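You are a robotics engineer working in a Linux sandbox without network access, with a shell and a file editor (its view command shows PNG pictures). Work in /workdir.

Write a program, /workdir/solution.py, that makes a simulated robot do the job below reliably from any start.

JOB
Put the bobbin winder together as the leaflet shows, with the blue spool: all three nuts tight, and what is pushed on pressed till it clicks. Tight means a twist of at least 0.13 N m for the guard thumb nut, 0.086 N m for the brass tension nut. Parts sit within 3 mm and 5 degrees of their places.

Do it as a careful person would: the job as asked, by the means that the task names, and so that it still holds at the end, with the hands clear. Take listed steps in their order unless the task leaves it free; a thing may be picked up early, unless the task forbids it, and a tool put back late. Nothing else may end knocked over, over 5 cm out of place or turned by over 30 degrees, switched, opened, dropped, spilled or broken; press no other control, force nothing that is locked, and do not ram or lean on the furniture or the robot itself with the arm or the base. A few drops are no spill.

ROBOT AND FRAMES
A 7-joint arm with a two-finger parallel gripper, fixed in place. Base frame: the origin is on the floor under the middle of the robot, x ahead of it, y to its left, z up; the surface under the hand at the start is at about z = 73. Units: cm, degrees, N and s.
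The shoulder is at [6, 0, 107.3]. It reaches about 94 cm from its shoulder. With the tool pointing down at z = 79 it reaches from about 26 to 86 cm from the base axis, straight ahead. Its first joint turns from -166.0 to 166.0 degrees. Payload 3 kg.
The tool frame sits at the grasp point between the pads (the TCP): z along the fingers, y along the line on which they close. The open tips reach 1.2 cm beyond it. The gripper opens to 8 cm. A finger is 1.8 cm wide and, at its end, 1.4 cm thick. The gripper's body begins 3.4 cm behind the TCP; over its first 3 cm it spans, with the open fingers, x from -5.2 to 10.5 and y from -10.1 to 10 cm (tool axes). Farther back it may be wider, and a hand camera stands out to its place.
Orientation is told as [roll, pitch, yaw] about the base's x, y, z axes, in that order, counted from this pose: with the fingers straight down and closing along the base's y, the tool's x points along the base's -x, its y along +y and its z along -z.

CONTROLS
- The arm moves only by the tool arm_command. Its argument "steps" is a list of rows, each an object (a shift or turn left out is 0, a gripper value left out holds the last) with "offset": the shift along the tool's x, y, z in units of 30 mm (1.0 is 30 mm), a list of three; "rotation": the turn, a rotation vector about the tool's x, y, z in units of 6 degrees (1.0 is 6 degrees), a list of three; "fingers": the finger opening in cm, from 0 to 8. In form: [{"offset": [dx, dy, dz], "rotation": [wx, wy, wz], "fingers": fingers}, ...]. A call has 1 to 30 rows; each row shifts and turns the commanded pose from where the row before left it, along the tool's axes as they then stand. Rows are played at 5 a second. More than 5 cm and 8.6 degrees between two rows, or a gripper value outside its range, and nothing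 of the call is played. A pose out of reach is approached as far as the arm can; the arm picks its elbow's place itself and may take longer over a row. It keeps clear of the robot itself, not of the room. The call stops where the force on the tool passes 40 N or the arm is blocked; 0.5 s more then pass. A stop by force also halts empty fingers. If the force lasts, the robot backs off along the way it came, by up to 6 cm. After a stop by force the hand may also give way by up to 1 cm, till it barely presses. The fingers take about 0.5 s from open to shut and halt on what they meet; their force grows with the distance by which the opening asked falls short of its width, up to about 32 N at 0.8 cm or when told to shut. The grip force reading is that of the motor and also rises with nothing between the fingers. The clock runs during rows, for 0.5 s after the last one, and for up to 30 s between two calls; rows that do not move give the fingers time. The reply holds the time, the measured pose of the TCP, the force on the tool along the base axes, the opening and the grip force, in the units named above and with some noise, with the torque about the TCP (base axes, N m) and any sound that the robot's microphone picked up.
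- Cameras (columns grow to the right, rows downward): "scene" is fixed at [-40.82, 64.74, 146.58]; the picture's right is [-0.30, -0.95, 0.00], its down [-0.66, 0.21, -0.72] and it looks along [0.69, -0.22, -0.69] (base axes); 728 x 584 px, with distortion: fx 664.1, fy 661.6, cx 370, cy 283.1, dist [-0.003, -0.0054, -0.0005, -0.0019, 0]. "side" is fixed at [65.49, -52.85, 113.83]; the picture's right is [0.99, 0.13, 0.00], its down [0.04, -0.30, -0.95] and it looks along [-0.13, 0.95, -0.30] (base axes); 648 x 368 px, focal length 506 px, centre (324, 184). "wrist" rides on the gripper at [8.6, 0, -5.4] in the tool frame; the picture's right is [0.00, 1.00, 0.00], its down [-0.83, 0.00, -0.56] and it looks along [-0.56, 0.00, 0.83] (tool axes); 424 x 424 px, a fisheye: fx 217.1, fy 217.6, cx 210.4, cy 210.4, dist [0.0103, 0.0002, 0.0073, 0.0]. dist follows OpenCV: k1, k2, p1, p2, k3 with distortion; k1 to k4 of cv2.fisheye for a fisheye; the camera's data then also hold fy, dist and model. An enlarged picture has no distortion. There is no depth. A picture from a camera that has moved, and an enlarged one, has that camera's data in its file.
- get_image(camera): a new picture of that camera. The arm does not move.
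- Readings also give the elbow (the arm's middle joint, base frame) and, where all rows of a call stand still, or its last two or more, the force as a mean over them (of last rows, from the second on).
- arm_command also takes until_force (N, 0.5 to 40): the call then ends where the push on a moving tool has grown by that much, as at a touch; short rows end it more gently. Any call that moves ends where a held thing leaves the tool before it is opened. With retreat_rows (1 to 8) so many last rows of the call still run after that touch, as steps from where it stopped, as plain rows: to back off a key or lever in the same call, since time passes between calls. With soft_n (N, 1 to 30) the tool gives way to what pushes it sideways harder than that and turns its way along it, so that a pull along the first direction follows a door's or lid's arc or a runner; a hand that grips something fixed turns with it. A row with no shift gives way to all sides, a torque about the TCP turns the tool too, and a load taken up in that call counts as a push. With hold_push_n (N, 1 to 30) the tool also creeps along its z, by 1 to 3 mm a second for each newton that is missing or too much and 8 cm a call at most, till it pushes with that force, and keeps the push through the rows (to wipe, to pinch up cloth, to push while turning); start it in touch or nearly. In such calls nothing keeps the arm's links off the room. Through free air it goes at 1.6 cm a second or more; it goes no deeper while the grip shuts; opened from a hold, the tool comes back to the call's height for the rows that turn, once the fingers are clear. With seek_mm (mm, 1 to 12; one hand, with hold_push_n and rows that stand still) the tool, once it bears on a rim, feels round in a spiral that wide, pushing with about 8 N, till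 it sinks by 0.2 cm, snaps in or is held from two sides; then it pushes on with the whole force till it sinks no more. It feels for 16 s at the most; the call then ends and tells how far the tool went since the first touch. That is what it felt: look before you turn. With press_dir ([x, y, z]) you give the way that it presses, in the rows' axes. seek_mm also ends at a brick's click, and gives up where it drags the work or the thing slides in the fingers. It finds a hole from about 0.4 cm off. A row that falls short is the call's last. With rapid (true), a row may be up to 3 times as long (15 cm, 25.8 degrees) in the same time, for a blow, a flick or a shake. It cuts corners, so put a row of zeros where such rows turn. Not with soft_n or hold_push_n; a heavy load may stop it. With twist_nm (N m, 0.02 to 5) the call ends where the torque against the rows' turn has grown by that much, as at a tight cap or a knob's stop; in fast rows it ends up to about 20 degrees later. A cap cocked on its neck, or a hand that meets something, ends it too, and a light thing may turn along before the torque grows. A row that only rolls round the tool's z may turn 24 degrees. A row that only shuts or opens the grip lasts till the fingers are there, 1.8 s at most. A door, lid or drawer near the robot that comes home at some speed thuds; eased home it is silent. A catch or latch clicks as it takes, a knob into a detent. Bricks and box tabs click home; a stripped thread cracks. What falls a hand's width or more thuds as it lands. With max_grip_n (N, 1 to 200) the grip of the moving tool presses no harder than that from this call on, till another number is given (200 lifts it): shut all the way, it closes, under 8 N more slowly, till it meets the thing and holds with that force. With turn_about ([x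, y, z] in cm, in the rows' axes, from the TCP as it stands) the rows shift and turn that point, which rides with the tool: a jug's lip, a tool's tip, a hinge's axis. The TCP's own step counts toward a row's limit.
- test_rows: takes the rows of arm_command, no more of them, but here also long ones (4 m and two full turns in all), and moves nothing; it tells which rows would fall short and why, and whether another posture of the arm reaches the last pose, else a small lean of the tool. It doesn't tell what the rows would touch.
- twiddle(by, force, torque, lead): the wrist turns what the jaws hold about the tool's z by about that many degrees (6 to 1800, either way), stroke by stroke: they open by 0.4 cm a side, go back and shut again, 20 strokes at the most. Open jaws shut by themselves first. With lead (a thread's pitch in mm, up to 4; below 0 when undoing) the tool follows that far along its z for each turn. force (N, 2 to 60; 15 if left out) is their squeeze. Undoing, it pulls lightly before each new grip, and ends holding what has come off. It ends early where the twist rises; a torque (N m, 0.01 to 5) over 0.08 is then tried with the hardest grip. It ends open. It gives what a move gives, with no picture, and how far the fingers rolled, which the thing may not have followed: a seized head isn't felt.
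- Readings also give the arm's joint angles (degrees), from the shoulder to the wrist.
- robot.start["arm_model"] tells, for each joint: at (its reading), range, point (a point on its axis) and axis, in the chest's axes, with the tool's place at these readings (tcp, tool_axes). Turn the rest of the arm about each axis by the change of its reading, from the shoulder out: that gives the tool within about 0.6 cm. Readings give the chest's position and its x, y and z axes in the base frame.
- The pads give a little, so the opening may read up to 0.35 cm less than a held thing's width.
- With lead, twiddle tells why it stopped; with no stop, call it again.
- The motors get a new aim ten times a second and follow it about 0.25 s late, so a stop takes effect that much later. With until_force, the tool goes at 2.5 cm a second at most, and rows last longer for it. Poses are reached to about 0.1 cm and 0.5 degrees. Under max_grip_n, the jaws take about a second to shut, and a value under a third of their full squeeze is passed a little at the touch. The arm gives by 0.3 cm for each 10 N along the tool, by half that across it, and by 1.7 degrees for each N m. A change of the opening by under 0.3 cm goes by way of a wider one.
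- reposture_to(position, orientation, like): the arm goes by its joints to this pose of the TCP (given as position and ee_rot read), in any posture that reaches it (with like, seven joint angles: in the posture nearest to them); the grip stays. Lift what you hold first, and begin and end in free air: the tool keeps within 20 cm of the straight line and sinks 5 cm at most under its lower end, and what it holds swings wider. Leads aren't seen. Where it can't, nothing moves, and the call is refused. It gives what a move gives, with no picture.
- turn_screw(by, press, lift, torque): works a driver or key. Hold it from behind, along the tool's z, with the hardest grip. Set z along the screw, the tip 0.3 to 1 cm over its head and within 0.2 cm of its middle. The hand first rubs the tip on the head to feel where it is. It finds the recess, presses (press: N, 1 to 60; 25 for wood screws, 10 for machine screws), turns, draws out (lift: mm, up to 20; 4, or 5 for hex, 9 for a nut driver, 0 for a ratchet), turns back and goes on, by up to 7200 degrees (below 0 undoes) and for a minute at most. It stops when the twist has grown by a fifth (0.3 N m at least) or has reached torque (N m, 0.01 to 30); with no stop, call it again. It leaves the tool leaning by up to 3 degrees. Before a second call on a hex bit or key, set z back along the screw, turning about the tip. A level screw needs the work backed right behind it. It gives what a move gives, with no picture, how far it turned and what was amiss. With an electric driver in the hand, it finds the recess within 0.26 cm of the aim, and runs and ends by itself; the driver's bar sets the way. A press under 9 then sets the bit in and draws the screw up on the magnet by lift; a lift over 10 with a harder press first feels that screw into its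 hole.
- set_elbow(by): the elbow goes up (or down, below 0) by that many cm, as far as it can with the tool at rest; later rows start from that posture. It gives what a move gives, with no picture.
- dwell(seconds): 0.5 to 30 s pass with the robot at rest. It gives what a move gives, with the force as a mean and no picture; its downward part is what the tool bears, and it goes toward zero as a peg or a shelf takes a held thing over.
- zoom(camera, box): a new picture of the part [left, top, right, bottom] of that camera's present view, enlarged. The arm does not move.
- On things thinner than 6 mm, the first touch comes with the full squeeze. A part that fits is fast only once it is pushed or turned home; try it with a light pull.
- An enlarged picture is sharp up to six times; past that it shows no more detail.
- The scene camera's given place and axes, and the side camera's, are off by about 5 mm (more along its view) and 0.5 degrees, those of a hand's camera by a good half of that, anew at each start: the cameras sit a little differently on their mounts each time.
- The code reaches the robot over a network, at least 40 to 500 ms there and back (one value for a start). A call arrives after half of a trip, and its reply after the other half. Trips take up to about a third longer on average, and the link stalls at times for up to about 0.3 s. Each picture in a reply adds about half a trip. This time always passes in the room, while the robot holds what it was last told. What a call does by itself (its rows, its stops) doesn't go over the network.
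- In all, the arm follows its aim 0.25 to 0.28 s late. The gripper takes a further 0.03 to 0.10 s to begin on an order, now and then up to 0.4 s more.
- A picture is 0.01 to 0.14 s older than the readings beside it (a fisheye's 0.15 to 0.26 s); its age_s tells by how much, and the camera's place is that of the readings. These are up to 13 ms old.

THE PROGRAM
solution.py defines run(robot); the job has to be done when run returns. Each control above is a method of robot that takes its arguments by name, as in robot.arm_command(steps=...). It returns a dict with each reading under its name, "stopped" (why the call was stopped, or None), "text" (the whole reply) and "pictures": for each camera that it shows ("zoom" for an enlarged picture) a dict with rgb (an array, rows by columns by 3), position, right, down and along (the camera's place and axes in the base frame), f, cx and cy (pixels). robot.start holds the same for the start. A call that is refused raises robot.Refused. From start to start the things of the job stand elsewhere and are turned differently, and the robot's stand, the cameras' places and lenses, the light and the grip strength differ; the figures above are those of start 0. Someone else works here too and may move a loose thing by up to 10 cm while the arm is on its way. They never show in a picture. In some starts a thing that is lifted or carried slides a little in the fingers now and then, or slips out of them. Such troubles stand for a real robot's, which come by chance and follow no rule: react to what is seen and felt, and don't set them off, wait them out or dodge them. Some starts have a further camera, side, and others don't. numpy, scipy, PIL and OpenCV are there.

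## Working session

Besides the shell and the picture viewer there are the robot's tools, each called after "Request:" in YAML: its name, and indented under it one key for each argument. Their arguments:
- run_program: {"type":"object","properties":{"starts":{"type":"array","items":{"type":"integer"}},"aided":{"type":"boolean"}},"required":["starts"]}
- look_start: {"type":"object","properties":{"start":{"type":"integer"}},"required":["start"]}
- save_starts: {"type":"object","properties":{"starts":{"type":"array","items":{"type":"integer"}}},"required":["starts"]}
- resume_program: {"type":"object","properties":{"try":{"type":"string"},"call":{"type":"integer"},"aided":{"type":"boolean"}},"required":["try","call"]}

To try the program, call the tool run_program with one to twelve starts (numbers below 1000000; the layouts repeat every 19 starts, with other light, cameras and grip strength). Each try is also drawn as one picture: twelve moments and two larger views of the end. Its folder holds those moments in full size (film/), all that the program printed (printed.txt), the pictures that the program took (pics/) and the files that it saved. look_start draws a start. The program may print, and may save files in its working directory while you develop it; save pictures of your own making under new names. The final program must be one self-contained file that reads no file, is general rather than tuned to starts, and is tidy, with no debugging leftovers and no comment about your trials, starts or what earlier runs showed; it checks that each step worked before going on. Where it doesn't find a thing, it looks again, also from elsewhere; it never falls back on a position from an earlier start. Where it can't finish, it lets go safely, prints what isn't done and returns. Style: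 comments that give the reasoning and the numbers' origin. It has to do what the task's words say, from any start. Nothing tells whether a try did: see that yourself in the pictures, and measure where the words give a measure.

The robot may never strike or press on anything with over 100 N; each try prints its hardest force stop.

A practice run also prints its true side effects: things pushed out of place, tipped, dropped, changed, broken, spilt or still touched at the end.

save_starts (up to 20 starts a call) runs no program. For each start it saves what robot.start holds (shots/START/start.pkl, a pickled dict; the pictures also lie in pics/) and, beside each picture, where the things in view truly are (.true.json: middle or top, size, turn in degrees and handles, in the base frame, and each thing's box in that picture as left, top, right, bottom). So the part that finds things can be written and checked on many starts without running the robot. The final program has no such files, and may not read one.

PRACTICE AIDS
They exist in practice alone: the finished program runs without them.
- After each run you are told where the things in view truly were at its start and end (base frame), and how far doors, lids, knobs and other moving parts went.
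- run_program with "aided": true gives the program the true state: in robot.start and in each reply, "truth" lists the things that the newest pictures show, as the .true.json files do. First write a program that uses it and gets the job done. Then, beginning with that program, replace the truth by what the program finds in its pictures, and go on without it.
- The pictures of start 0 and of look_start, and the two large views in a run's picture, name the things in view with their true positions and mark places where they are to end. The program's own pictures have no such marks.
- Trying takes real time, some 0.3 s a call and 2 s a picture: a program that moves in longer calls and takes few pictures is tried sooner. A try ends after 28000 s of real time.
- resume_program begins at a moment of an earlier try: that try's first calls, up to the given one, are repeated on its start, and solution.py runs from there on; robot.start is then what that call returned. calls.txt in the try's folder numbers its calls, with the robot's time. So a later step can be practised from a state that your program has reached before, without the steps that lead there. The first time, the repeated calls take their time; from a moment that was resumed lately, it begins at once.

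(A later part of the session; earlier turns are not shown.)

```bash
cd /workdir; cat src/g_search.py src/h_parts.py
```

```text
# ----------------------------------------------------------------------------------------------
# Finding the table, the boards, the leaflet and the body.
# ----------------------------------------------------------------------------------------------

CELL = 0.3


def table_tint(views):
    """Wood is warmer than the floor, the leaflet and the body, and the table is the paler two thirds of it."""
    tint = np.vstack([tints(view.smooth[::6, ::6]).reshape(-1, 2) for view in views])
    split = tint[:, 0].mean()
    for _ in range(10):
        split = (np.median(tint[tint[:, 0] > split, 0]) + np.median(tint[tint[:, 0] <= split, 0])) / 2
    wood = tint[tint[:, 0] > split]
    return np.median(wood[wood[:, 0] < np.percentile(wood[:, 0], 67)], axis=0)


class Plan:
    """The pictures laid out as a map, seen from above."""

    def __init__(self, views, middle, half):
        ticks = np.arange(-half, half + CELL / 2, CELL)
        self.views = views
        self.points = np.stack([*np.meshgrid(middle[0] + ticks, middle[1] + ticks), np.zeros((len(ticks),) * 2)], -1)

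    def draw(self, layers, z, unseen):
        """The mean of one layer for each view, on the plane at height z; NaN in a layer counts as not seen."""
        total, count = np.zeros((2, *self.points.shape[:2]), np.float32)
        for view, layer in zip(self.views, layers):
            uv = view.project(self.points + Z * z).astype(np.float32)
            values = cv2.remap(layer, uv, None, cv2.INTER_LINEAR)
            seen = view.inside(uv) & ~np.isnan(values)
            total[seen] += values[seen]
            count += seen
        return np.where(count > 0, total / np.maximum(count, 1), np.float32(unseen))

    def rectangle(self, image, size, yaws, allowed=True, open_back=False):
        """The place of the rectangle with these half sizes that stands out best from its surroundings.
        Its weakest side counts as much as all of them, so a long edge or a corner won't do."""
        count = len(image)
        a, b = (round(half / CELL) for half in size)
        strip = round(0.9 / CELL)
        best = -np.inf, None
        for yaw in yaws:
            matrix = cv2.getRotationMatrix2D(((count - 1) / 2,) * 2, float(yaw), 1)
            turned = cv2.warpAffine(image, matrix, (count, count), borderValue=0.5)
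            sides = []
            for axis, half, box in ((1, a, (2 * strip + 1, 2 * b + 1)), (0, b, (2 * a + 1, 2 * strip + 1))):
                mean = cv2.blur(turned, box)
                sides += [np.roll(mean, -side * (half - strip), axis) - np.roll(mean, -side * (half + strip), axis)
                          for side in (-1, 1)]
            sides = sides[:3] if open_back else sides
            score = (sum(sides) / len(sides) + np.minimum.reduce(sides)) / 2
            score = cv2.warpAffine(score, matrix, (count, count), flags=cv2.WARP_INVERSE_MAP) * allowed
            cell = np.unravel_index(score.argmax(), score.shape)
            best = max(best, (score[cell], standing(self.points[cell], yaw)), key=lambda found: found[0])
        return best[1]


def within(pose, size, points, margin=0.0):
    """Which points lie over a rectangle with these half sizes, grown by a margin."""
    return (np.abs(pose.local(points)[..., :2]) < np.add(size, margin)).all(-1)


def coolness(view):
    """1 for the floor, the leaflet and the body, whose warmth is 0.2 or more under the table's; 0 for wood."""
    return np.clip(view.tint[..., 0] / -0.2, 0, 1)


def find_furniture(room, views, facing):
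    """Places the table, the boards and the leaflet; says whether the pictures bear them all out."""
    plan = Plan(views, flat(SHOULDER) + 55 * heading(facing), 80)
    cool = plan.draw(map(coolness, views), room.level, 0.5)
    room.table = plan.rectangle(1 - cool, TABLE_SIZE, facing - 90 + np.arange(-45, 45), open_back=True)
    on_table = within(room.table, TABLE_SIZE, plan.points, 10.0)

    foot = plan.rectangle(cool, (21.0, 1.2), room.table.yaw + np.arange(-45, 45, 1.5), on_table, open_back=True)
    room.leaflet = Pose(foot((0, -1.2, room.level)), foot.R) * LEAFLET_LEAN

    top = room.level + BOARD_HEIGHT
    warm = plan.draw([np.clip(view.tint[..., 0] / 0.12, 0, 1) for view in views], top, 0.5)
    side = room.table.local(plan.points)[..., 0]
    room.boards = [plan.rectangle(warm, BOARD_SIZE, room.table.yaw + np.arange(-30, 30, 1.5), on_table & half)
                   .shifted(Z * top) for half in (side < 0, side > 0)]
    return fit_furniture(room, views, 0.7)


def fit_furniture(room, views, reach):
    room.leaflet = fit(views, LEAFLET, room.leaflet.shifted(Z * (room.level - room.leaflet.p[2])), RESTING, reach)
    room.boards = [fit(views, BOARD, board.shifted(Z * (room.level + BOARD_HEIGHT - board.p[2])), RESTING, reach)
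                   for board in room.boards]
    return min(agreement(views, shape, pose)[0]
               for shape, pose in [(LEAFLET, room.leaflet), *((BOARD, board) for board in room.boards)]) > 0.3


def find_body(room, views, middle, half):
    """The body's pose near `middle`, or None. Its fittings tell which end is which."""
    plan = Plan(views, middle, half)
    top = room.level + BODY_HEIGHT
    allowed = within(room.table, TABLE_SIZE, plan.points) & ~room.under_leaflet(plan.points)
    case = plan.rectangle(plan.draw(map(coolness, views), top, 0.5), BODY_SIZE, np.arange(0, 180, 2), allowed)
    ends = [fit(views, BODY, case.shifted(Z * top).turned(Z * way), RESTING, 0.6) for way in (0, 180)]
    winder = room.winder()
    ends = [fit(views, winder, end, RESTING, 0.3) for end in ends]
    marks = [agreement(views, winder, end)[0] for end in ends]
    return ends[int(np.argmax(marks))] if max(marks) > 0.35 else None


# ----------------------------------------------------------------------------------------------
# Telling the parts apart.
# ----------------------------------------------------------------------------------------------

# Tints counted from the table's. A colour has a second, paler entry where the light glares on it.
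PALETTE = [('grey', -0.8, 0.1), ('grey', -0.42, 0.12), ('grey', -0.15, 0.05), ('grey', 0.15, -0.05),
           ('red', 0.7, 1.1), ('red', 0.35, 0.7), ('brass', 0.9, -0.65), ('brass', 0.1, -0.42),
           ('teal', -1.25, -0.6), ('teal', -0.85, -0.25), ('green', -0.55, -0.95), ('blue', -1.1, 0.62)]


def colour_shares(tint):
    nearest = np.linalg.norm(tint[:, None] - np.array([entry[1:] for entry in PALETTE]), axis=2).argmin(1)
    shares = collections.Counter()
    for entry, count in zip(PALETTE, np.bincount(nearest, minlength=len(PALETTE))):
        shares[entry[0]] += count / max(len(tint), 1)
    return shares


def grown(mask, pixels):
    return np.uint8(cv2.distanceTransform(1 - mask, cv2.DIST_L2, 3) <= max(pixels, 1.0))


class Evidence:
    """A view, and which of its pixels are still to be accounted for by some part. `floor` tells what
    lies behind each pixel: 0 for wood, 1 and 2 for the winder's decks, -1 for anything else."""

    def __init__(self, view, room, skip=()):
        self.view, self.foreign = view, view.foreign.copy()
        view.blockers = room.solids(skip)
        rows, columns = view.rgb.shape[:2]
        pixels = np.stack(np.meshgrid(np.arange(columns), np.arange(rows)), -1)
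        ground = view.on_plane(pixels, room.level)
        self.floor = np.int8(within(room.table, TABLE_SIZE, ground, -0.5) & ~room.under_leaflet(ground)) - 1
        self.open = ~self.mask(BODY, room.body)
        for number, (deck, size, fittings) in enumerate(room.decks(), 1):
            face = within(deck, size, view.on_plane(pixels, deck.p[2]), -0.4)
            taken = self.mask(fittings, room.body)
            self.open &= ~taken
            face &= ~taken
            if face.sum() > 200:
                self.open[face], self.floor[face], self.foreign[face] = True, number, view.foreign_to(face)[face]
        self.open &= grown(view.silhouette(finger_shape(view.gap), view.tool), 0.4 * view.scale(view.tool.p)) == 0
        for shape, pose in room.solids([*skip, BODY, *BOARDS, *room.mounted]):
            self.cover(shape, pose)

    def mask(self, shape, pose):
        if self.view.camera.local(pose(shape.middle))[2] < 1.0:
            return np.zeros(self.floor.shape, bool)
        return grown(self.view.silhouette(shape, pose), min(0.3 * self.view.scale(pose(shape.middle)), 8)) > 0

    def cover(self, shape, pose):
        self.open &= ~self.mask(shape, pose)

    def unexplained(self, floors=(0, 1, 2)):
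        return np.where(self.open & np.isin(self.floor, floors), self.foreign, np.float32(np.nan))


class Chip:
    """A small, coarse window of a view round a spot, in which many guesses can be tried quickly."""
    SCALE = 7.0     # pixels to the cm

    def __init__(self, item, spot, half):
        self.view, side = item.view, 2 * round(half * self.SCALE)
        self.zoom = self.SCALE / self.view.scale(spot)
        self.corner = self.view.project(spot) - side / 2 / self.zoom
        signed = cv2.GaussianBlur(np.nan_to_num(item.unexplained() - 0.5), (0, 0), 0.4 / self.zoom)
        matrix = np.column_stack([np.eye(2) * self.zoom, (0.5 - self.corner) * self.zoom - 0.5])
        self.signed = cv2.warpAffine(signed, matrix, (side, side))

    def response(self, shape, pose, shifts):
        """For level shifts of a pose, how much less like wood its silhouette is than a ring round it."""
        inner = self.view.silhouette(shape, pose, self.corner, self.signed.shape, self.zoom)
        wider = grown(inner, 0.3 * self.SCALE)
        if not 0 < inner.sum() < wider.sum():
            return np.zeros(shifts.shape[:2], np.float32)
        x, y, width, height = cv2.boundingRect(wider)
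        kernel = inner / np.float32(inner.sum()) - (wider - inner) / np.float32((wider - inner).sum())
        middle = pose(shape.middle)
        moved = (self.view.project(middle + shifts) - self.view.project(middle)) * self.zoom
        pad = int(np.abs(moved).max()) + 1
        around = np.pad(self.signed, pad)[y:y + height + 2 * pad, x:x + width + 2 * pad]
        scores = cv2.matchTemplate(around, kernel[y:y + height, x:x + width], cv2.TM_CCORR)
        return cv2.remap(scores, np.float32(moved + pad), None, cv2.INTER_LINEAR)


def slide(chips, shape, pose, slack):
    """The pose within `slack` of the given one whose silhouette does best, with its score."""
    ticks = np.linspace(-slack, slack, 21)
    shifts = np.stack([*np.meshgrid(ticks, ticks), np.zeros((len(ticks),) * 2)], -1)
    scores = sum(chip.response(shape, pose, shifts) for chip in chips) / len(chips)
    cell = np.unravel_index(scores.argmax(), scores.shape)
    return float(scores[cell]), pose.shifted(shifts[cell])


def sharpest(views, point):
    return [view for view in views if view.scale(point) > max(other.scale(point) for other in views) / 2]


def likeness(evidence, kind, pose):
    """How well a part at a pose accounts for the pictures, up to 1: by its silhouette against the wood,
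    by its edges and by its colour. None if too little of it would be in sight."""
    cover, spill, tints_seen, shades, best_share, sight = [], [], [], [], 0.0, 0.0
    for item in evidence:
        view = item.view
        inner = view.silhouette(kind.shape, pose)
        shown = (inner > 0) & item.open
        if shown.sum() < max(0.3 * inner.sum(), 12):
            continue
        sight = max(sight, shown.sum() / inner.sum())
        width = 2 * round(0.25 * view.scale(pose.p)) + 1
        ring = cv2.dilate(inner, np.ones((width, width))) > inner
        cover.append(item.foreign[shown])
        spill.append(item.foreign[ring & item.open & (item.floor >= 0)])
        shades.append(view.shade[shown].mean())
        tints_seen.append(view.tint[shown][::max(1, shown.sum() // 200)])
        best_share = max(best_share, colour_shares(tints_seen[-1])[kind.colour])
    if sight < 0.4:
        return None
    spill = np.concatenate(spill)
    silhouette = np.concatenate(cover).mean() - spill.sum() / max(len(spill), 1)
    shares, shade = colour_shares(np.vstack(tints_seen)), np.mean(shades)
    wrong = 1 - sum(shares[colour] for colour in {'grey', kind.colour})
    flaws = wrong + 0.3 * max(0.0, 1 - best_share / 0.1) + max(0.0, kind.shades[0] - shade, shade - kind.shades[1])
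    edges = agreement(sharpest([item.view for item in evidence], pose.p), kind.shape, pose)[0]
    return 0.4 * silhouette + 0.6 * edges - flaws


@functools.cache
def toppling(shape):
    """For each whole degree of tilt, the tilt at which a round part comes to rest when it is let go there."""
    z0, z1, r0, r1 = shape.pieces[:, 2:].T
    z = np.concatenate([z0, z1]) - np.average((z0 + z1) / 2, weights=(z1 - z0) * (r0 + r1) ** 2)
    angles = np.radians(np.arange(181))[:, None]
    heights = (np.concatenate([r0, r1]) * np.sin(angles) - z * np.cos(angles)).max(1)      # of its centre of mass
    lower = np.array([min(range(max(tilt - 4, 0), min(tilt + 5, 181)), key=heights.__getitem__) for tilt in range(181)])
    for _ in range(8):
        lower = lower[lower]
    return lower


def resting_tilts(shape):
    if len(shape.boxes):
        return [0, 180]
    return sorted({0} | {tilt for tilt, count in collections.Counter(toppling(shape).tolist()).items() if count > 12})


TIPPINGS = np.array([turn(slope * heading(a)) for slope in (0, 3, 5, 7, 10, 14, 19, 25, 32) for a in range(0, 360, 15)])


def settled(room, shape, pose):
    """Tips an upright part the way that brings its middle lowest, as when one side is up on a board's edge."""
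    middle = pose(shape.middle)
    rim = pose(shape.points[::len(shape.points) // 80 + 1]) - middle
    points = flat(middle) + rim @ TIPPINGS.transpose(0, 2, 1)
    heights = (room.ground(points) - points[..., 2]).max(1)
    R = TIPPINGS[heights.argmin()] @ pose.R
    return Pose(flat(middle) + Z * heights.min() - R @ shape.middle, R)


def guesses(room, kind, spot, eye, propped):
    """The ways in which a part could rest where the eye sees a spot: by itself, or `propped` up by something."""
    shape, poses, tilts = kind.shape, [], resting_tilts(kind.shape)
    if propped:
        tilts = [12, 25] if kind.symmetry == 1 else [tilt for tilt in range(20, 170, 15) if shape.squat or 50 < tilt < 130]
    around = np.clip(shape.radius, 1.5, 2.0) * np.array([heading(a) for a in range(0, 360, 45)])
    for tilt, spin in itertools.product(tilts, (0, 90) if kind.symmetry == 1 and propped else (90,)):
        if kind.reversible and tilt > 100:
            continue
        turns = (8 if kind.symmetry == 1 else 1) if tilt % 180 == 0 else 8 if kind.reversible and tilt == 90 else 16
        for yaw in np.arange(turns) * 22.5:
            pose = Pose((0, 0, 0), turn(Z * yaw) @ turn(Y * tilt) @ turn(Z * spin))
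            pose = pose.shifted(flat(spot - pose(shape.middle)) - Z * shape.lowest(pose))
            # A tall part shows beyond its foot.
            nearer = flat(eye - spot) * (pose(shape.middle)[2] - 0.7) / (eye[2] - spot[2])
            for by in [0 * X] + [nearer] * int(norm(nearer) > 0.8):
                poses += [pose.shifted(by + Z * z) for z in np.unique(room.ground(spot + by + around)) if abs(z - spot[2]) < 2.6]
                if tilt == 0 and shape.squat:
                    tipped = [settled(room, shape, pose.shifted(by + more)) for more in [0 * X, *around[::2] / 3]]
                    poses += [pose for pose in tipped if pose.tilt > 1]
    return poses + [perch for perch in room.perches(kind) + room.pins(kind) if norm(flat(perch.p - spot)) < 3.0]


def at_rest(shape, pose):
    return any(abs(pose.tilt - tilt) <= 2 for tilt in resting_tilts(shape))


def oddness(room, kind, pose):
    """What speaks against a pose: a squat part seldom leaves its foot, and none floats or sinks into the ground."""
    if any(norm(perch.p - pose.p) < 0.5 for perch in room.perches(kind) + room.pins(kind)):
        return 0.0
    points = pose(kind.shape.points)
    gap = (points[:, 2] - room.ground(points)).min()
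    taken = any(norm(flat(perch.p - pose(kind.shape.middle))) < 1.2 for perch in room.perches())
    return 0.12 * (kind.shape.squat and pose.tilt > 45) + 0.4 * np.clip(abs(gap) - 0.25, 0, 0.6) + 0.25 * taken


def spins(kind, pose):
    """The poses that a part's outline hardly tells from this one, but its edges do: the post's eye any way
    round; the guard end for end, and slid by as much as takes its large hole for the same."""
    if kind.symmetry == 1:
        return [pose.shifted(pose.R[:, 0] * slid).turned(pose.axis * by) for by in (0, 180) for slid in (0, -1, 1, -2, 2)]
    return [pose.turned(pose.axis * by) for by in range(0, 180, 30 if kind.symmetry else 180)]


def recognise(evidence, room, kinds, spot):
    """For the kinds of part that could be at a spot: {kind: (likeness, pose)}."""
    evidence = [item for item in evidence if item.view.inside(item.view.project(spot), 3)]
    if not evidence:
        return {}
    views, chips = [item.view for item in evidence], [Chip(item, spot, 10.0) for item in evidence]
    eye = np.mean([view.camera.p for view in views], 0)
    results = {}

    def offer(kind, pose, handicap=0.0):
        pose = fit(views, kind.shape, pose, SETTLING if at_rest(kind.shape, pose) else LEANING, 0.3)
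        pose = fit(sharpest(views, spot), kind.shape, pose, RESTING, 0.12)      # far views may be 1 mm off
        mark = (likeness(evidence, kind, pose) or 0.0) - oddness(room, kind, pose) - handicap
        if mark > results.get(kind, (0.0,))[0]:
            results[kind] = mark, pose

    def search(propped, most):
        slid = [(*slide(chips, kind.shape, pose, 2.0), kind) for kind in kinds
                for pose in guesses(room, kind, spot, eye, propped)]
        least, tried = max([0.15] + [score - 0.3 for score, _, _ in slid]), collections.defaultdict(list)
        for _, pose, kind in sorted(((score - oddness(room, kind, pose), pose, kind) for score, pose, kind in slid
                                     if score > least), key=lambda guess: -guess[0]):
            shape = kind.shape
            if len(tried[kind]) == most or any(norm(pose.p - other.p) < 0.35 + 0.2 * shape.size
                                               and angle_between(pose.axis, other.axis) < (4 if pose.tilt < 20 else 25)
                                               for other in tried[kind]):
                continue
            tried[kind].append(pose)
            if kind.symmetry == 1 or 45 < pose.tilt < 135:      # a long outline needs a finer yaw than the guesses have
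                pose = max((slide(chips, shape, pose.turned(Z * yaw, pose(shape.middle)), 0.8)
                            for yaw in np.arange(-12, 13, 3)), key=lambda slid: slid[0])[1]
            for way in spins(kind, pose):
                offer(kind, way, 0.04 * propped)

    search(False, 3 if len(kinds) > 2 else 8)
    for kind in sorted(results, key=lambda kind: -results[kind][0])[:2]:
        if results[kind][0] < 0.65:     # it may have been caught by the edge of its shadow
            pose = results[kind][1]
            for by in (X, -X, Y, -Y):
                offer(kind, pose.shifted(by * min(0.6, 0.2 * kind.shape.size)))
    if len(kinds) <= 2 and all(mark < 0.65 for mark, _ in results.values()):
        search(True, 8)
    return results


SETTLING, LEANING = (1.0, 1.0, 0.03, 1.0, 1.0, 20.0), (1.0, 1.0, 0.1, 10.0, 10.0, 20.0)


def seeds(evidence, room, middle, half):
    """Where the pictures show something that no known thing accounts for: (spot, extent) of each patch."""
    views, patches = [item.view for item in evidence], []
    floors = [(Plan(views, middle, half), room.level + 1.0)]
    floors += [(Plan(views, deck.p, 16.0), deck.p[2] + 0.5) for deck, _, _ in room.decks()]
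    for floor, (plan, z) in enumerate(floors):
        layer = plan.draw([item.unexplained([floor]) for item in evidence], z, 0.0)
        # Fill the parts' bores, then wipe out the thin shadows along the boards' edges.
        layer = cv2.morphologyEx(layer, cv2.MORPH_CLOSE, np.ones((3, 3)))
        layer = cv2.morphologyEx(layer, cv2.MORPH_OPEN, cv2.getStructuringElement(cv2.MORPH_CROSS, (3, 3)))
        layer = cv2.GaussianBlur(layer, (0, 0), 1.0)
        count, labels = cv2.connectedComponents(np.uint8(layer > 0.3))
        depth = cv2.GaussianBlur(cv2.distanceTransform(np.uint8(labels > 0), cv2.DIST_L2, 5), (0, 0), 1.0)
        for label in range(1, count):
            inside = labels == label
            points, weights = plan.points[inside], depth[inside]
            if layer[inside].sum() * CELL ** 2 > 0.45:      # half of what the spring, the smallest part, covers
                spot = points[weights > 0.9 * weights.max()]
                spot = spot[np.linalg.norm(spot - spot.mean(0), axis=1).argmin()]
                patches.append((spot + Z * z, np.linalg.norm(points - spot, axis=1).max()))
    return patches


LIKELY = 0.35
```

```bash
cd /workdir; cat src/i_plans.py; cat dev/rooms.py
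```

```text
# ----------------------------------------------------------------------------------------------
# Choosing how to take a part and where to put it. Lower costs are better.
# ----------------------------------------------------------------------------------------------

# `way` is the part's kind, or its rim. `yaw` is about the way the fingers close. `lean` counts from the part's
# axis, but from the vertical in a `rough` grip, which only serves to carry. Where room or reach is lacking,
# the guard is taken off its middle (`shift`), and any part with the pads' edge (`short`) or askew.
Grip = collections.namedtuple('Grip', 'way rough yaw lean shift short skew')
LEANS = (0, 15, 25, 35, 45, 53, 62)
STEEPEST = 56                       # tilted farther than this, the hand meets the table
HAND_ROOM = 0.3                     # the least that the hand keeps from anything
RELEASE = 0.8                       # how much wider than a part the fingers open to let it go


def bare_grip(thing, grip):
    """The tool's pose for a grip, without regard to what is in the way, and the part's width between the pads."""
    kind, pose, wish = grip.way, thing.pose, heading(grip.yaw)
    if kind.symmetry == 1:
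        line = pose.R[:, 1]
    elif 12 < pose.tilt < 168:      # the hand is 20 cm wide, so only a level line leaves it room
        line = unit(cross(Z, pose.axis))
    else:
        line = unit(wish - (wish @ pose.axis) * pose.axis)
    line = turn(Z * grip.skew) @ line * np.sign(line @ wish)
    up = Z if grip.rough else pose.axis
    down = unit((up @ line) * line - up)
    R = np.column_stack([cross(line, down), line, down]) @ turn(-Y * grip.lean)
    pivot, width, skew = pose((grip.shift, 0, kind.pivot)), kind.width, np.radians(abs(grip.skew))
    if kind.symmetry == 1:
        width = (width + 1.4 * np.sin(skew)) / np.cos(skew)
    elif skew:
        across = (pose(thing.shape.corners) - pivot) @ line
        pivot, width = pivot + line * (across.max() + across.min()) / 2, np.ptp(across)
    return Pose(pivot - (kind.tips + TIP - kind.pivot) * R[:, 2] - grip.short * unit(flat(R[:, 2])), R), width


def pad_cover(thing, grip, tool):
    """The length of the part that the pads cover; their edge may miss a round part's middle by a little."""
    low, high = grip.way.band
    line = tool.local(thing.pose([(grip.shift, 0, z) for z in np.linspace(low, high, 40)]))
    beyond = min(0.1 * grip.way.width, 0.3) * (grip.short > 0)
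    covered = (np.abs(line[:, 0]) < 0.85 + beyond) & (line[:, 2] > TIP - PAD) & (line[:, 2] < TIP + beyond)
    return (high - low) * covered.mean()


def take(room, thing, grip):
    """(cost, tool's pose, opening) of a grip raised till the fingertips are free, or None if it has no room."""
    options, (lowest, width) = [], bare_grip(thing, grip)
    for opening, cost in ((min(width + 1.6, 8.0), 0.0), (min(width + 0.9, 8.0), 0.5)):
        tool, fingers = lowest, np.vstack([finger_skin(round(gap, 1)) for gap in (opening, min(width + 0.5, 8.0))])
        for _ in range(6):
            lacking = 0.15 - room.clearance(tool(fingers), enough=0.15)
            if lacking < 0.03:
                break
            tool, cost = tool.shifted(Z * lacking), cost + lacking
        if lacking >= 0.03 or pad_cover(thing, grip, tool) < min(0.35, np.ptp(grip.way.band) / 2):
            continue
        hand = room.clearance(tool(HAND), enough=1.5)
        if hand >= HAND_ROOM and within_reach(tool, -0.2):
            beside = room.clearance(tool(fingers) + 0.6 * Z, [thing], 0.7)
            options.append((cost + (1.5 - hand) + 4 * (0.7 - beside), tool, opening))
    return min(options, key=lambda option: option[0], default=None)


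def posture_cost(tool):
    """Grows with the tool's tilt, towards the ends of joint 7's range and at the end of the arm's reach."""
    stretch, twist = posture(tool)
    twist = abs(twist - np.mean(TWIST_RANGE)) / (np.ptp(TWIST_RANGE) / 2)
    return angle_between(tool.axis, -Z) / 15 + twist ** 2 + 20 * max(0.0, twist - 1) + max(0.0, stretch - 70.8)


def cheapest_first(candidates, weigh):
    """Takes (cost so far, item) pairs and yields what `weigh` makes of the items, as (further cost, ...),
    cheapest first. An item is only weighed when it might be the next."""
    waiting = []
    for cost, item in [*sorted(candidates, key=lambda candidate: candidate[0]), (np.inf, None)]:
        waiting.sort(key=lambda entry: entry[0])
        while waiting and waiting[0][0] <= cost:
            yield waiting.pop(0)[1]
        weighed = item is not None and weigh(item)
        if weighed:
            waiting.append((cost + weighed[0], (item, *weighed[1:])))


def grips(room, thing, most_lean, rough, makeshift):
    """Yields (grip, tool's pose, opening) for the grips that have room, `makeshift` ones included or not."""
    pose, shifts, skews = thing.pose, [0], [0]
    if thing.kind.symmetry == 1:
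        yaws, shifts, skews = pose.yaw + np.array([-90, 90]), (0, -2.5, 2.5, -5, 5), (0, -15, 15, -28, 28)
    elif 12 < pose.tilt < 168:
        yaws, skews = bearing(pose.axis) + np.array([-90, 90]), (0, -20, 20, -40, 40, -60, 60, 90)
    else:
        yaws = np.arange(0, 360, 15)
    leans = {side * lean for lean in LEANS for side in (-1, 1) if lean <= most_lean}
    choices = itertools.product(thing.kind.ways if rough else [thing.kind], [rough], yaws, leans, shifts,
                                *(((0, 0.5), skews) if makeshift else ([0], [0])))
    tools = {grip: bare_grip(thing, grip)[0] for grip in itertools.starmap(Grip, choices)}
    return cheapest_first([(posture_cost(tool) + abs(grip.lean) / 30 * (not rough) + abs(grip.shift) / 3 + 4 * grip.short
                            + abs(grip.skew) / 8, grip) for grip, tool in tools.items()
                           if angle_between(tool.axis, -Z) < STEEPEST and within_reach(tool, -0.3)],
                          lambda grip: take(room, thing, grip))


def gripped(thing, grip, tool):
    """The part's pose in the tool's frame once the pads have centred and squared it. A round part is
    as good one way round as another, so its y is taken to run from pad to pad."""
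    hold = tool.inverse() * thing.pose
    if grip.skew or grip.short:
        return hold
    pivot = hold((grip.shift, 0, grip.way.pivot))
    hold = hold.turned(turn_vector(swing(hold.axis, hold.axis * (1, 0, 1))), pivot)
    if thing.kind.symmetry == 1:
        hold = hold.turned(turn_vector(swing(hold.R[:, 1], Y * np.sign(hold.R[1, 1]))), pivot)
    elif not thing.kind.symmetry:
        hold = Pose(hold.p, np.column_stack([cross(Y, hold.axis), Y, hold.axis]))
    return hold.shifted(-Y * pivot[1])


class Place:
    """Where a part is to be put. Its pose may be turned about the vertical by any of `yaws`, a dict of their
    costs. `depth` is how far it slides onto a pin or into a hole on the way down, or 0 on open ground, and
    `guide` is the shape and pose of what has that pin or hole."""

    def __init__(self, pose, yaws, depth=0.0, guide=None):
        self.pose, self.yaws, self.depth, self.guide = pose, yaws, depth, guide

    def turned(self, thing, yaw):
        return self.pose.turned((self.pose.axis if self.depth else Z) * yaw, self.pose(thing.shape.middle))


ANY_YAW = dict.fromkeys(range(0, 360, 15), 0.0)
CAMERA = np.array([8.6, 0.0, -5.4])


def placings(room, thing, hold, place):
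    """Yields (yaw, tool's pose) for the turns of a place at which the part and the hand have room."""
    def weigh(yaw):
        tool, pose = tools[yaw], place.turned(thing, yaw)
        hand = room.clearance(tool(HAND), [thing], 1.5)
        # On open ground it does no harm if the fingertips touch a little before the part.
        fingers = tool(finger_skin(round(thing.width + RELEASE, 1))) + Z * (0.0 if place.depth else 0.3)
        if hand < HAND_ROOM or room.clearance(fingers, [thing], 0.1) < 0.0:
            return None
        cost = (1.5 - hand) + 4 * (0.6 - room.clearance(fingers + 0.6 * Z, [thing], 0.6))
        if not place.depth:
            return (cost, tool) if room.vacant(pose(thing.shape.points), thing) else None
        eye, mouth = tool(CAMERA) + Z * (place.depth + 2.0), pose((0, 0, place.depth + 0.1))[None]
        return cost + 1.5 * any(shape.hides(at.local(mouth), at.local(eye), 0.3).any() for shape, at in room.solids([thing])
                                if shape.distance(at.local(mouth)) > 0.5), tool

    tools = {yaw: place.turned(thing, yaw) * hold.inverse() for yaw in place.yaws}
    return cheapest_first([(place.yaws[yaw] + posture_cost(tool), yaw) for yaw, tool in tools.items()
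                           if (place.depth or angle_between(tool.axis, -Z) < STEEPEST) and within_reach(tool)
                           and within_reach(tool.shifted(Z * (place.depth + 4)))], weigh)


def seat(room, step):
    """A step's place. One on another part goes by where that part was seen to be."""
    pose, guide = step.seat, (BODY_TOP, room.body)
    if step.on:
        base = room.base(step)
        pose, guide = base.pose * Pose(Z * (step.seat.p[2] + step.short - base.pose.p[2])), (base.shape, room.body * base.pose)
    yaws = dict.fromkeys(range(0, 360, 360 // step.kind.symmetry), 0.0) if step.kind.symmetry else ANY_YAW
    return Place(room.body * pose, yaws, step.depth, guide)


def open_spots(room, thing, count=10):
    """Level spots well within reach with room all round, the nearest first and none close to another."""
    spots = room.table([(x, y, 0) for x in np.arange(-54, 55, 2) for y in np.arange(-20, 21, 2)])
    around = np.vstack([circle(0, 0, 0, r, 0.8)[0] for r in np.linspace(0.5, min(thing.shape.size + 1.5, 4.0), 4)])
    chosen = []
    for spot in sorted(spots, key=lambda spot: norm(flat(spot - thing.middle)) + abs(radius(spot) - 60)):
        spot = flat(spot) + Z * room.ground(spot)
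        if 45 < radius(spot) < 72 and all(norm(spot - other) > 4.5 for other in chosen) and room.vacant(spot + around, thing):
            chosen.append(spot)
            if len(chosen) == count:
                break
    return chosen


def upright_rests(room, thing, step):
    """Places where a part can stand while the hand takes a better grip."""
    if thing.shape in SPIGOTS:
        holes = [perch for perch in room.perches(thing.kind)
                 if all(norm(other.pose.p - perch.p) > 2.0 for other in room.loose if other is not thing and not other.lost)]
        places = [Place(room.body * step.seat, ANY_YAW, step.depth, (BODY_TOP, room.body))]
        places += [Place(hole, ANY_YAW, step.depth, (SOCKET, hole.shifted(-Z * SOCKET_FLOOR))) for hole in holes]
        return [place for place in places if radius(place.pose.p) < 77]
    # Set down at the twist that it will have on the body, a guard can be taken with any grip that serves there.
    twist = room.body.yaw - azimuth(room.body.p)
    yaws = {yaw: abs(wrap(yaw)) / 40 for yaw in ANY_YAW} if thing.kind.symmetry else ANY_YAW
    return [Place(standing(spot, azimuth(spot) + twist), yaws) for spot in open_spots(room, thing)]


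def lying(shape, R, spot):
    """The pose at which a shape that is turned by R touches the ground over a spot."""
    pose = Pose((0, 0, 0), R)
    return pose.shifted(spot - flat(pose(shape.middle)) - Z * shape.lowest(pose))


def righting_tilts(thing):
    """Tilts from which a fallen part topples nearer to upright than it is, with 12 degrees to spare; the best first."""
    if thing.kind.symmetry or thing.shape in SPIGOTS:
        return []
    rests, tilts = toppling(thing.shape), []
    for rest in resting_tilts(thing.shape):
        if rest < thing.pose.tilt - 30:
            limit = np.flatnonzero(rests == rest)[-1] - 12
            tilts += [(rest + limit) / 2, limit]
    return tilts


def tilted_rests(room, thing, tilt):
    """Places for a part at a tilt about the line between the pads."""
    return [Place(lying(thing.shape, turn(Y * side * tilt), spot), ANY_YAW)
            for spot in open_spots(room, thing, 4) for side in (-1, 1)]


def nearer_rests(room, thing):
    """Places for a part just as it lies. With its top towards the robot, the hand can best lean over it."""
    return [Place(lying(thing.shape, turn(Z * (azimuth(spot) + 180 - bearing(thing.pose.axis))) @ thing.pose.R, spot),
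                  {yaw: abs(wrap(yaw)) / 20 * (45 < thing.pose.tilt < 168) for yaw in ANY_YAW})
            for spot in open_spots(room, thing)]


# The part's pose (one that is alike at both ends may be seen the other way up), how it is taken, where it
# goes (None for its seat) and the tool's pose there.
Move = collections.namedtuple('Move', 'pose grip tool place there')


@contextlib.contextmanager
def supposing(thing, pose):
    """Plans as if a thing were elsewhere."""
    known, thing.pose = thing.pose, pose
    try:
        yield
    finally:
        thing.pose = known


def best_move(room, thing, step, regripped, approve, carry=True):
    """The best approved way to get a part nearer to its seat, or None: straight there; else to stand somewhere
    for a better grip; else to be turned over; else to be carried to where one of these will work."""
    poses = [thing.pose]
    if thing.kind.reversible:
        poses.append(thing.pose.turned(180 * thing.pose.R[:, 0], thing.middle))
        poses = sorted((pose for pose in poses if pose.tilt < 110), key=lambda pose: pose.axis @ heading(azimuth(pose.p)))

    @functools.cache
    def leads_on(place, yaw):
        pose = place.turned(thing, yaw)
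        if norm(pose(thing.shape.middle) - thing.middle) < 3.0 and angle_between(pose.axis, thing.pose.axis) < 20:
            return False
        with supposing(thing, pose):
            return best_move(room, thing, step, True, lambda move: True, False) is not None

    def first(find_places, most_lean, rough=False, carrying=False):
        for pose in poses:
            with supposing(thing, pose):
                places, hopeless = None, set()
                for grip, tool, _ in grips(room, thing, most_lean, rough, carrying):
                    places = find_places() if places is None else places
                    hold = tool.inverse() * pose if carrying else gripped(thing, grip, tool)
                    thing.width = bare_grip(thing, grip)[1]
                    for place in places:
                        # What a lean allows at a place doesn't depend on the side from which a round part was taken.
                        alike = place, grip.way, round(bearing(hold.axis[[0, 2]]) / 4)
                        if alike in hopeless and not carrying and not thing.kind.symmetry:
                            continue
                        yaw, there = next((found for found in itertools.islice(placings(room, thing, hold, place), 4)
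                                           if not carrying or leads_on(place, found[0])), (None, None))
                        if there is None:
                            hopeless.add(alike)
                            continue
                        if carrying:    # the place is told by the hold as the pads leave it, and only one yaw leads on
                            place = Place(there * gripped(thing, grip, tool), {0: 0.0, -15: 5.0, 15: 5.0})
                        move = Move(pose, grip, tool, place, there)
                        if approve(move):
                            return move
        return None

    # The tilt of a small, squat part in the fingers is hard to see, so it should be known from the start.
    if poses[0].tilt < (4 if thing.shape.squat and not thing.kind.symmetry else 12):
        move = first(lambda: [seat(room, step)], 45 if regripped else 15)
        if move:
            return move._replace(place=None)
    move = first(lambda: upright_rests(room, thing, step), 62)
    with supposing(thing, poses[0]):
        tilts = righting_tilts(thing)
    for tilt in tilts:
        move = move or first(lambda: tilted_rests(room, thing, tilt), 53, rough=True)
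    return move or (first(lambda: nearer_rests(room, thing), 53, rough=True, carrying=True) if carry else None)


exec(open('/workdir/dev/data.py').read())
def load_room(d,name='room'):
    r=pickle.load(open(f'/workdir/runs/{d}/{name}.pkl','rb'));room=Room();P=lambda p:None if p is None else Pose(*p)
    room.level=r['level'];room.table,room.leaflet,room.body=P(r['table']),P(r['leaflet']),P(r['body']);room.boards=[P(b) for b in r['boards']]
    room.loose=[Thing(KINDS[k],P(p)) for k,p,l in r['loose']]
    for t,(k,p,l) in zip(room.loose,r['loose']): t.lost=l
    room.mounted=[Thing(KINDS[k],P(p)) for k,p in r['mounted']];room.n=r['n']
    return room
def check_room(room,s):
    T=truth(s);out=[]
    for th in room.loose:
        if th.lost: out.append('LOST '+th.kind.name);continue
        c=[t for t in T if t['kind']==th.kind.name]
        if c:
            t=min(c,key=lambda t:norm(t['centre']-th.middle));e=norm(flat(t['centre']-th.middle));dz=th.middle[2]-room.level+73-t['centre'][2]
            dt=min(abs(th.pose.tilt-t['tilt']),abs(180-th.pose.tilt-t['tilt']) if th.kind.reversible else 999)
            if e>(.4 if t['tilt']<60 or th.kind.reversible else .8) or abs(dz)>.25 or dt>6: out.append('%s ERR %.1f dz %.1f tilt %d/%d'%(th.kind.name,e,dz,th.pose.tilt,t['tilt']))
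    return '; '.join(out)
```

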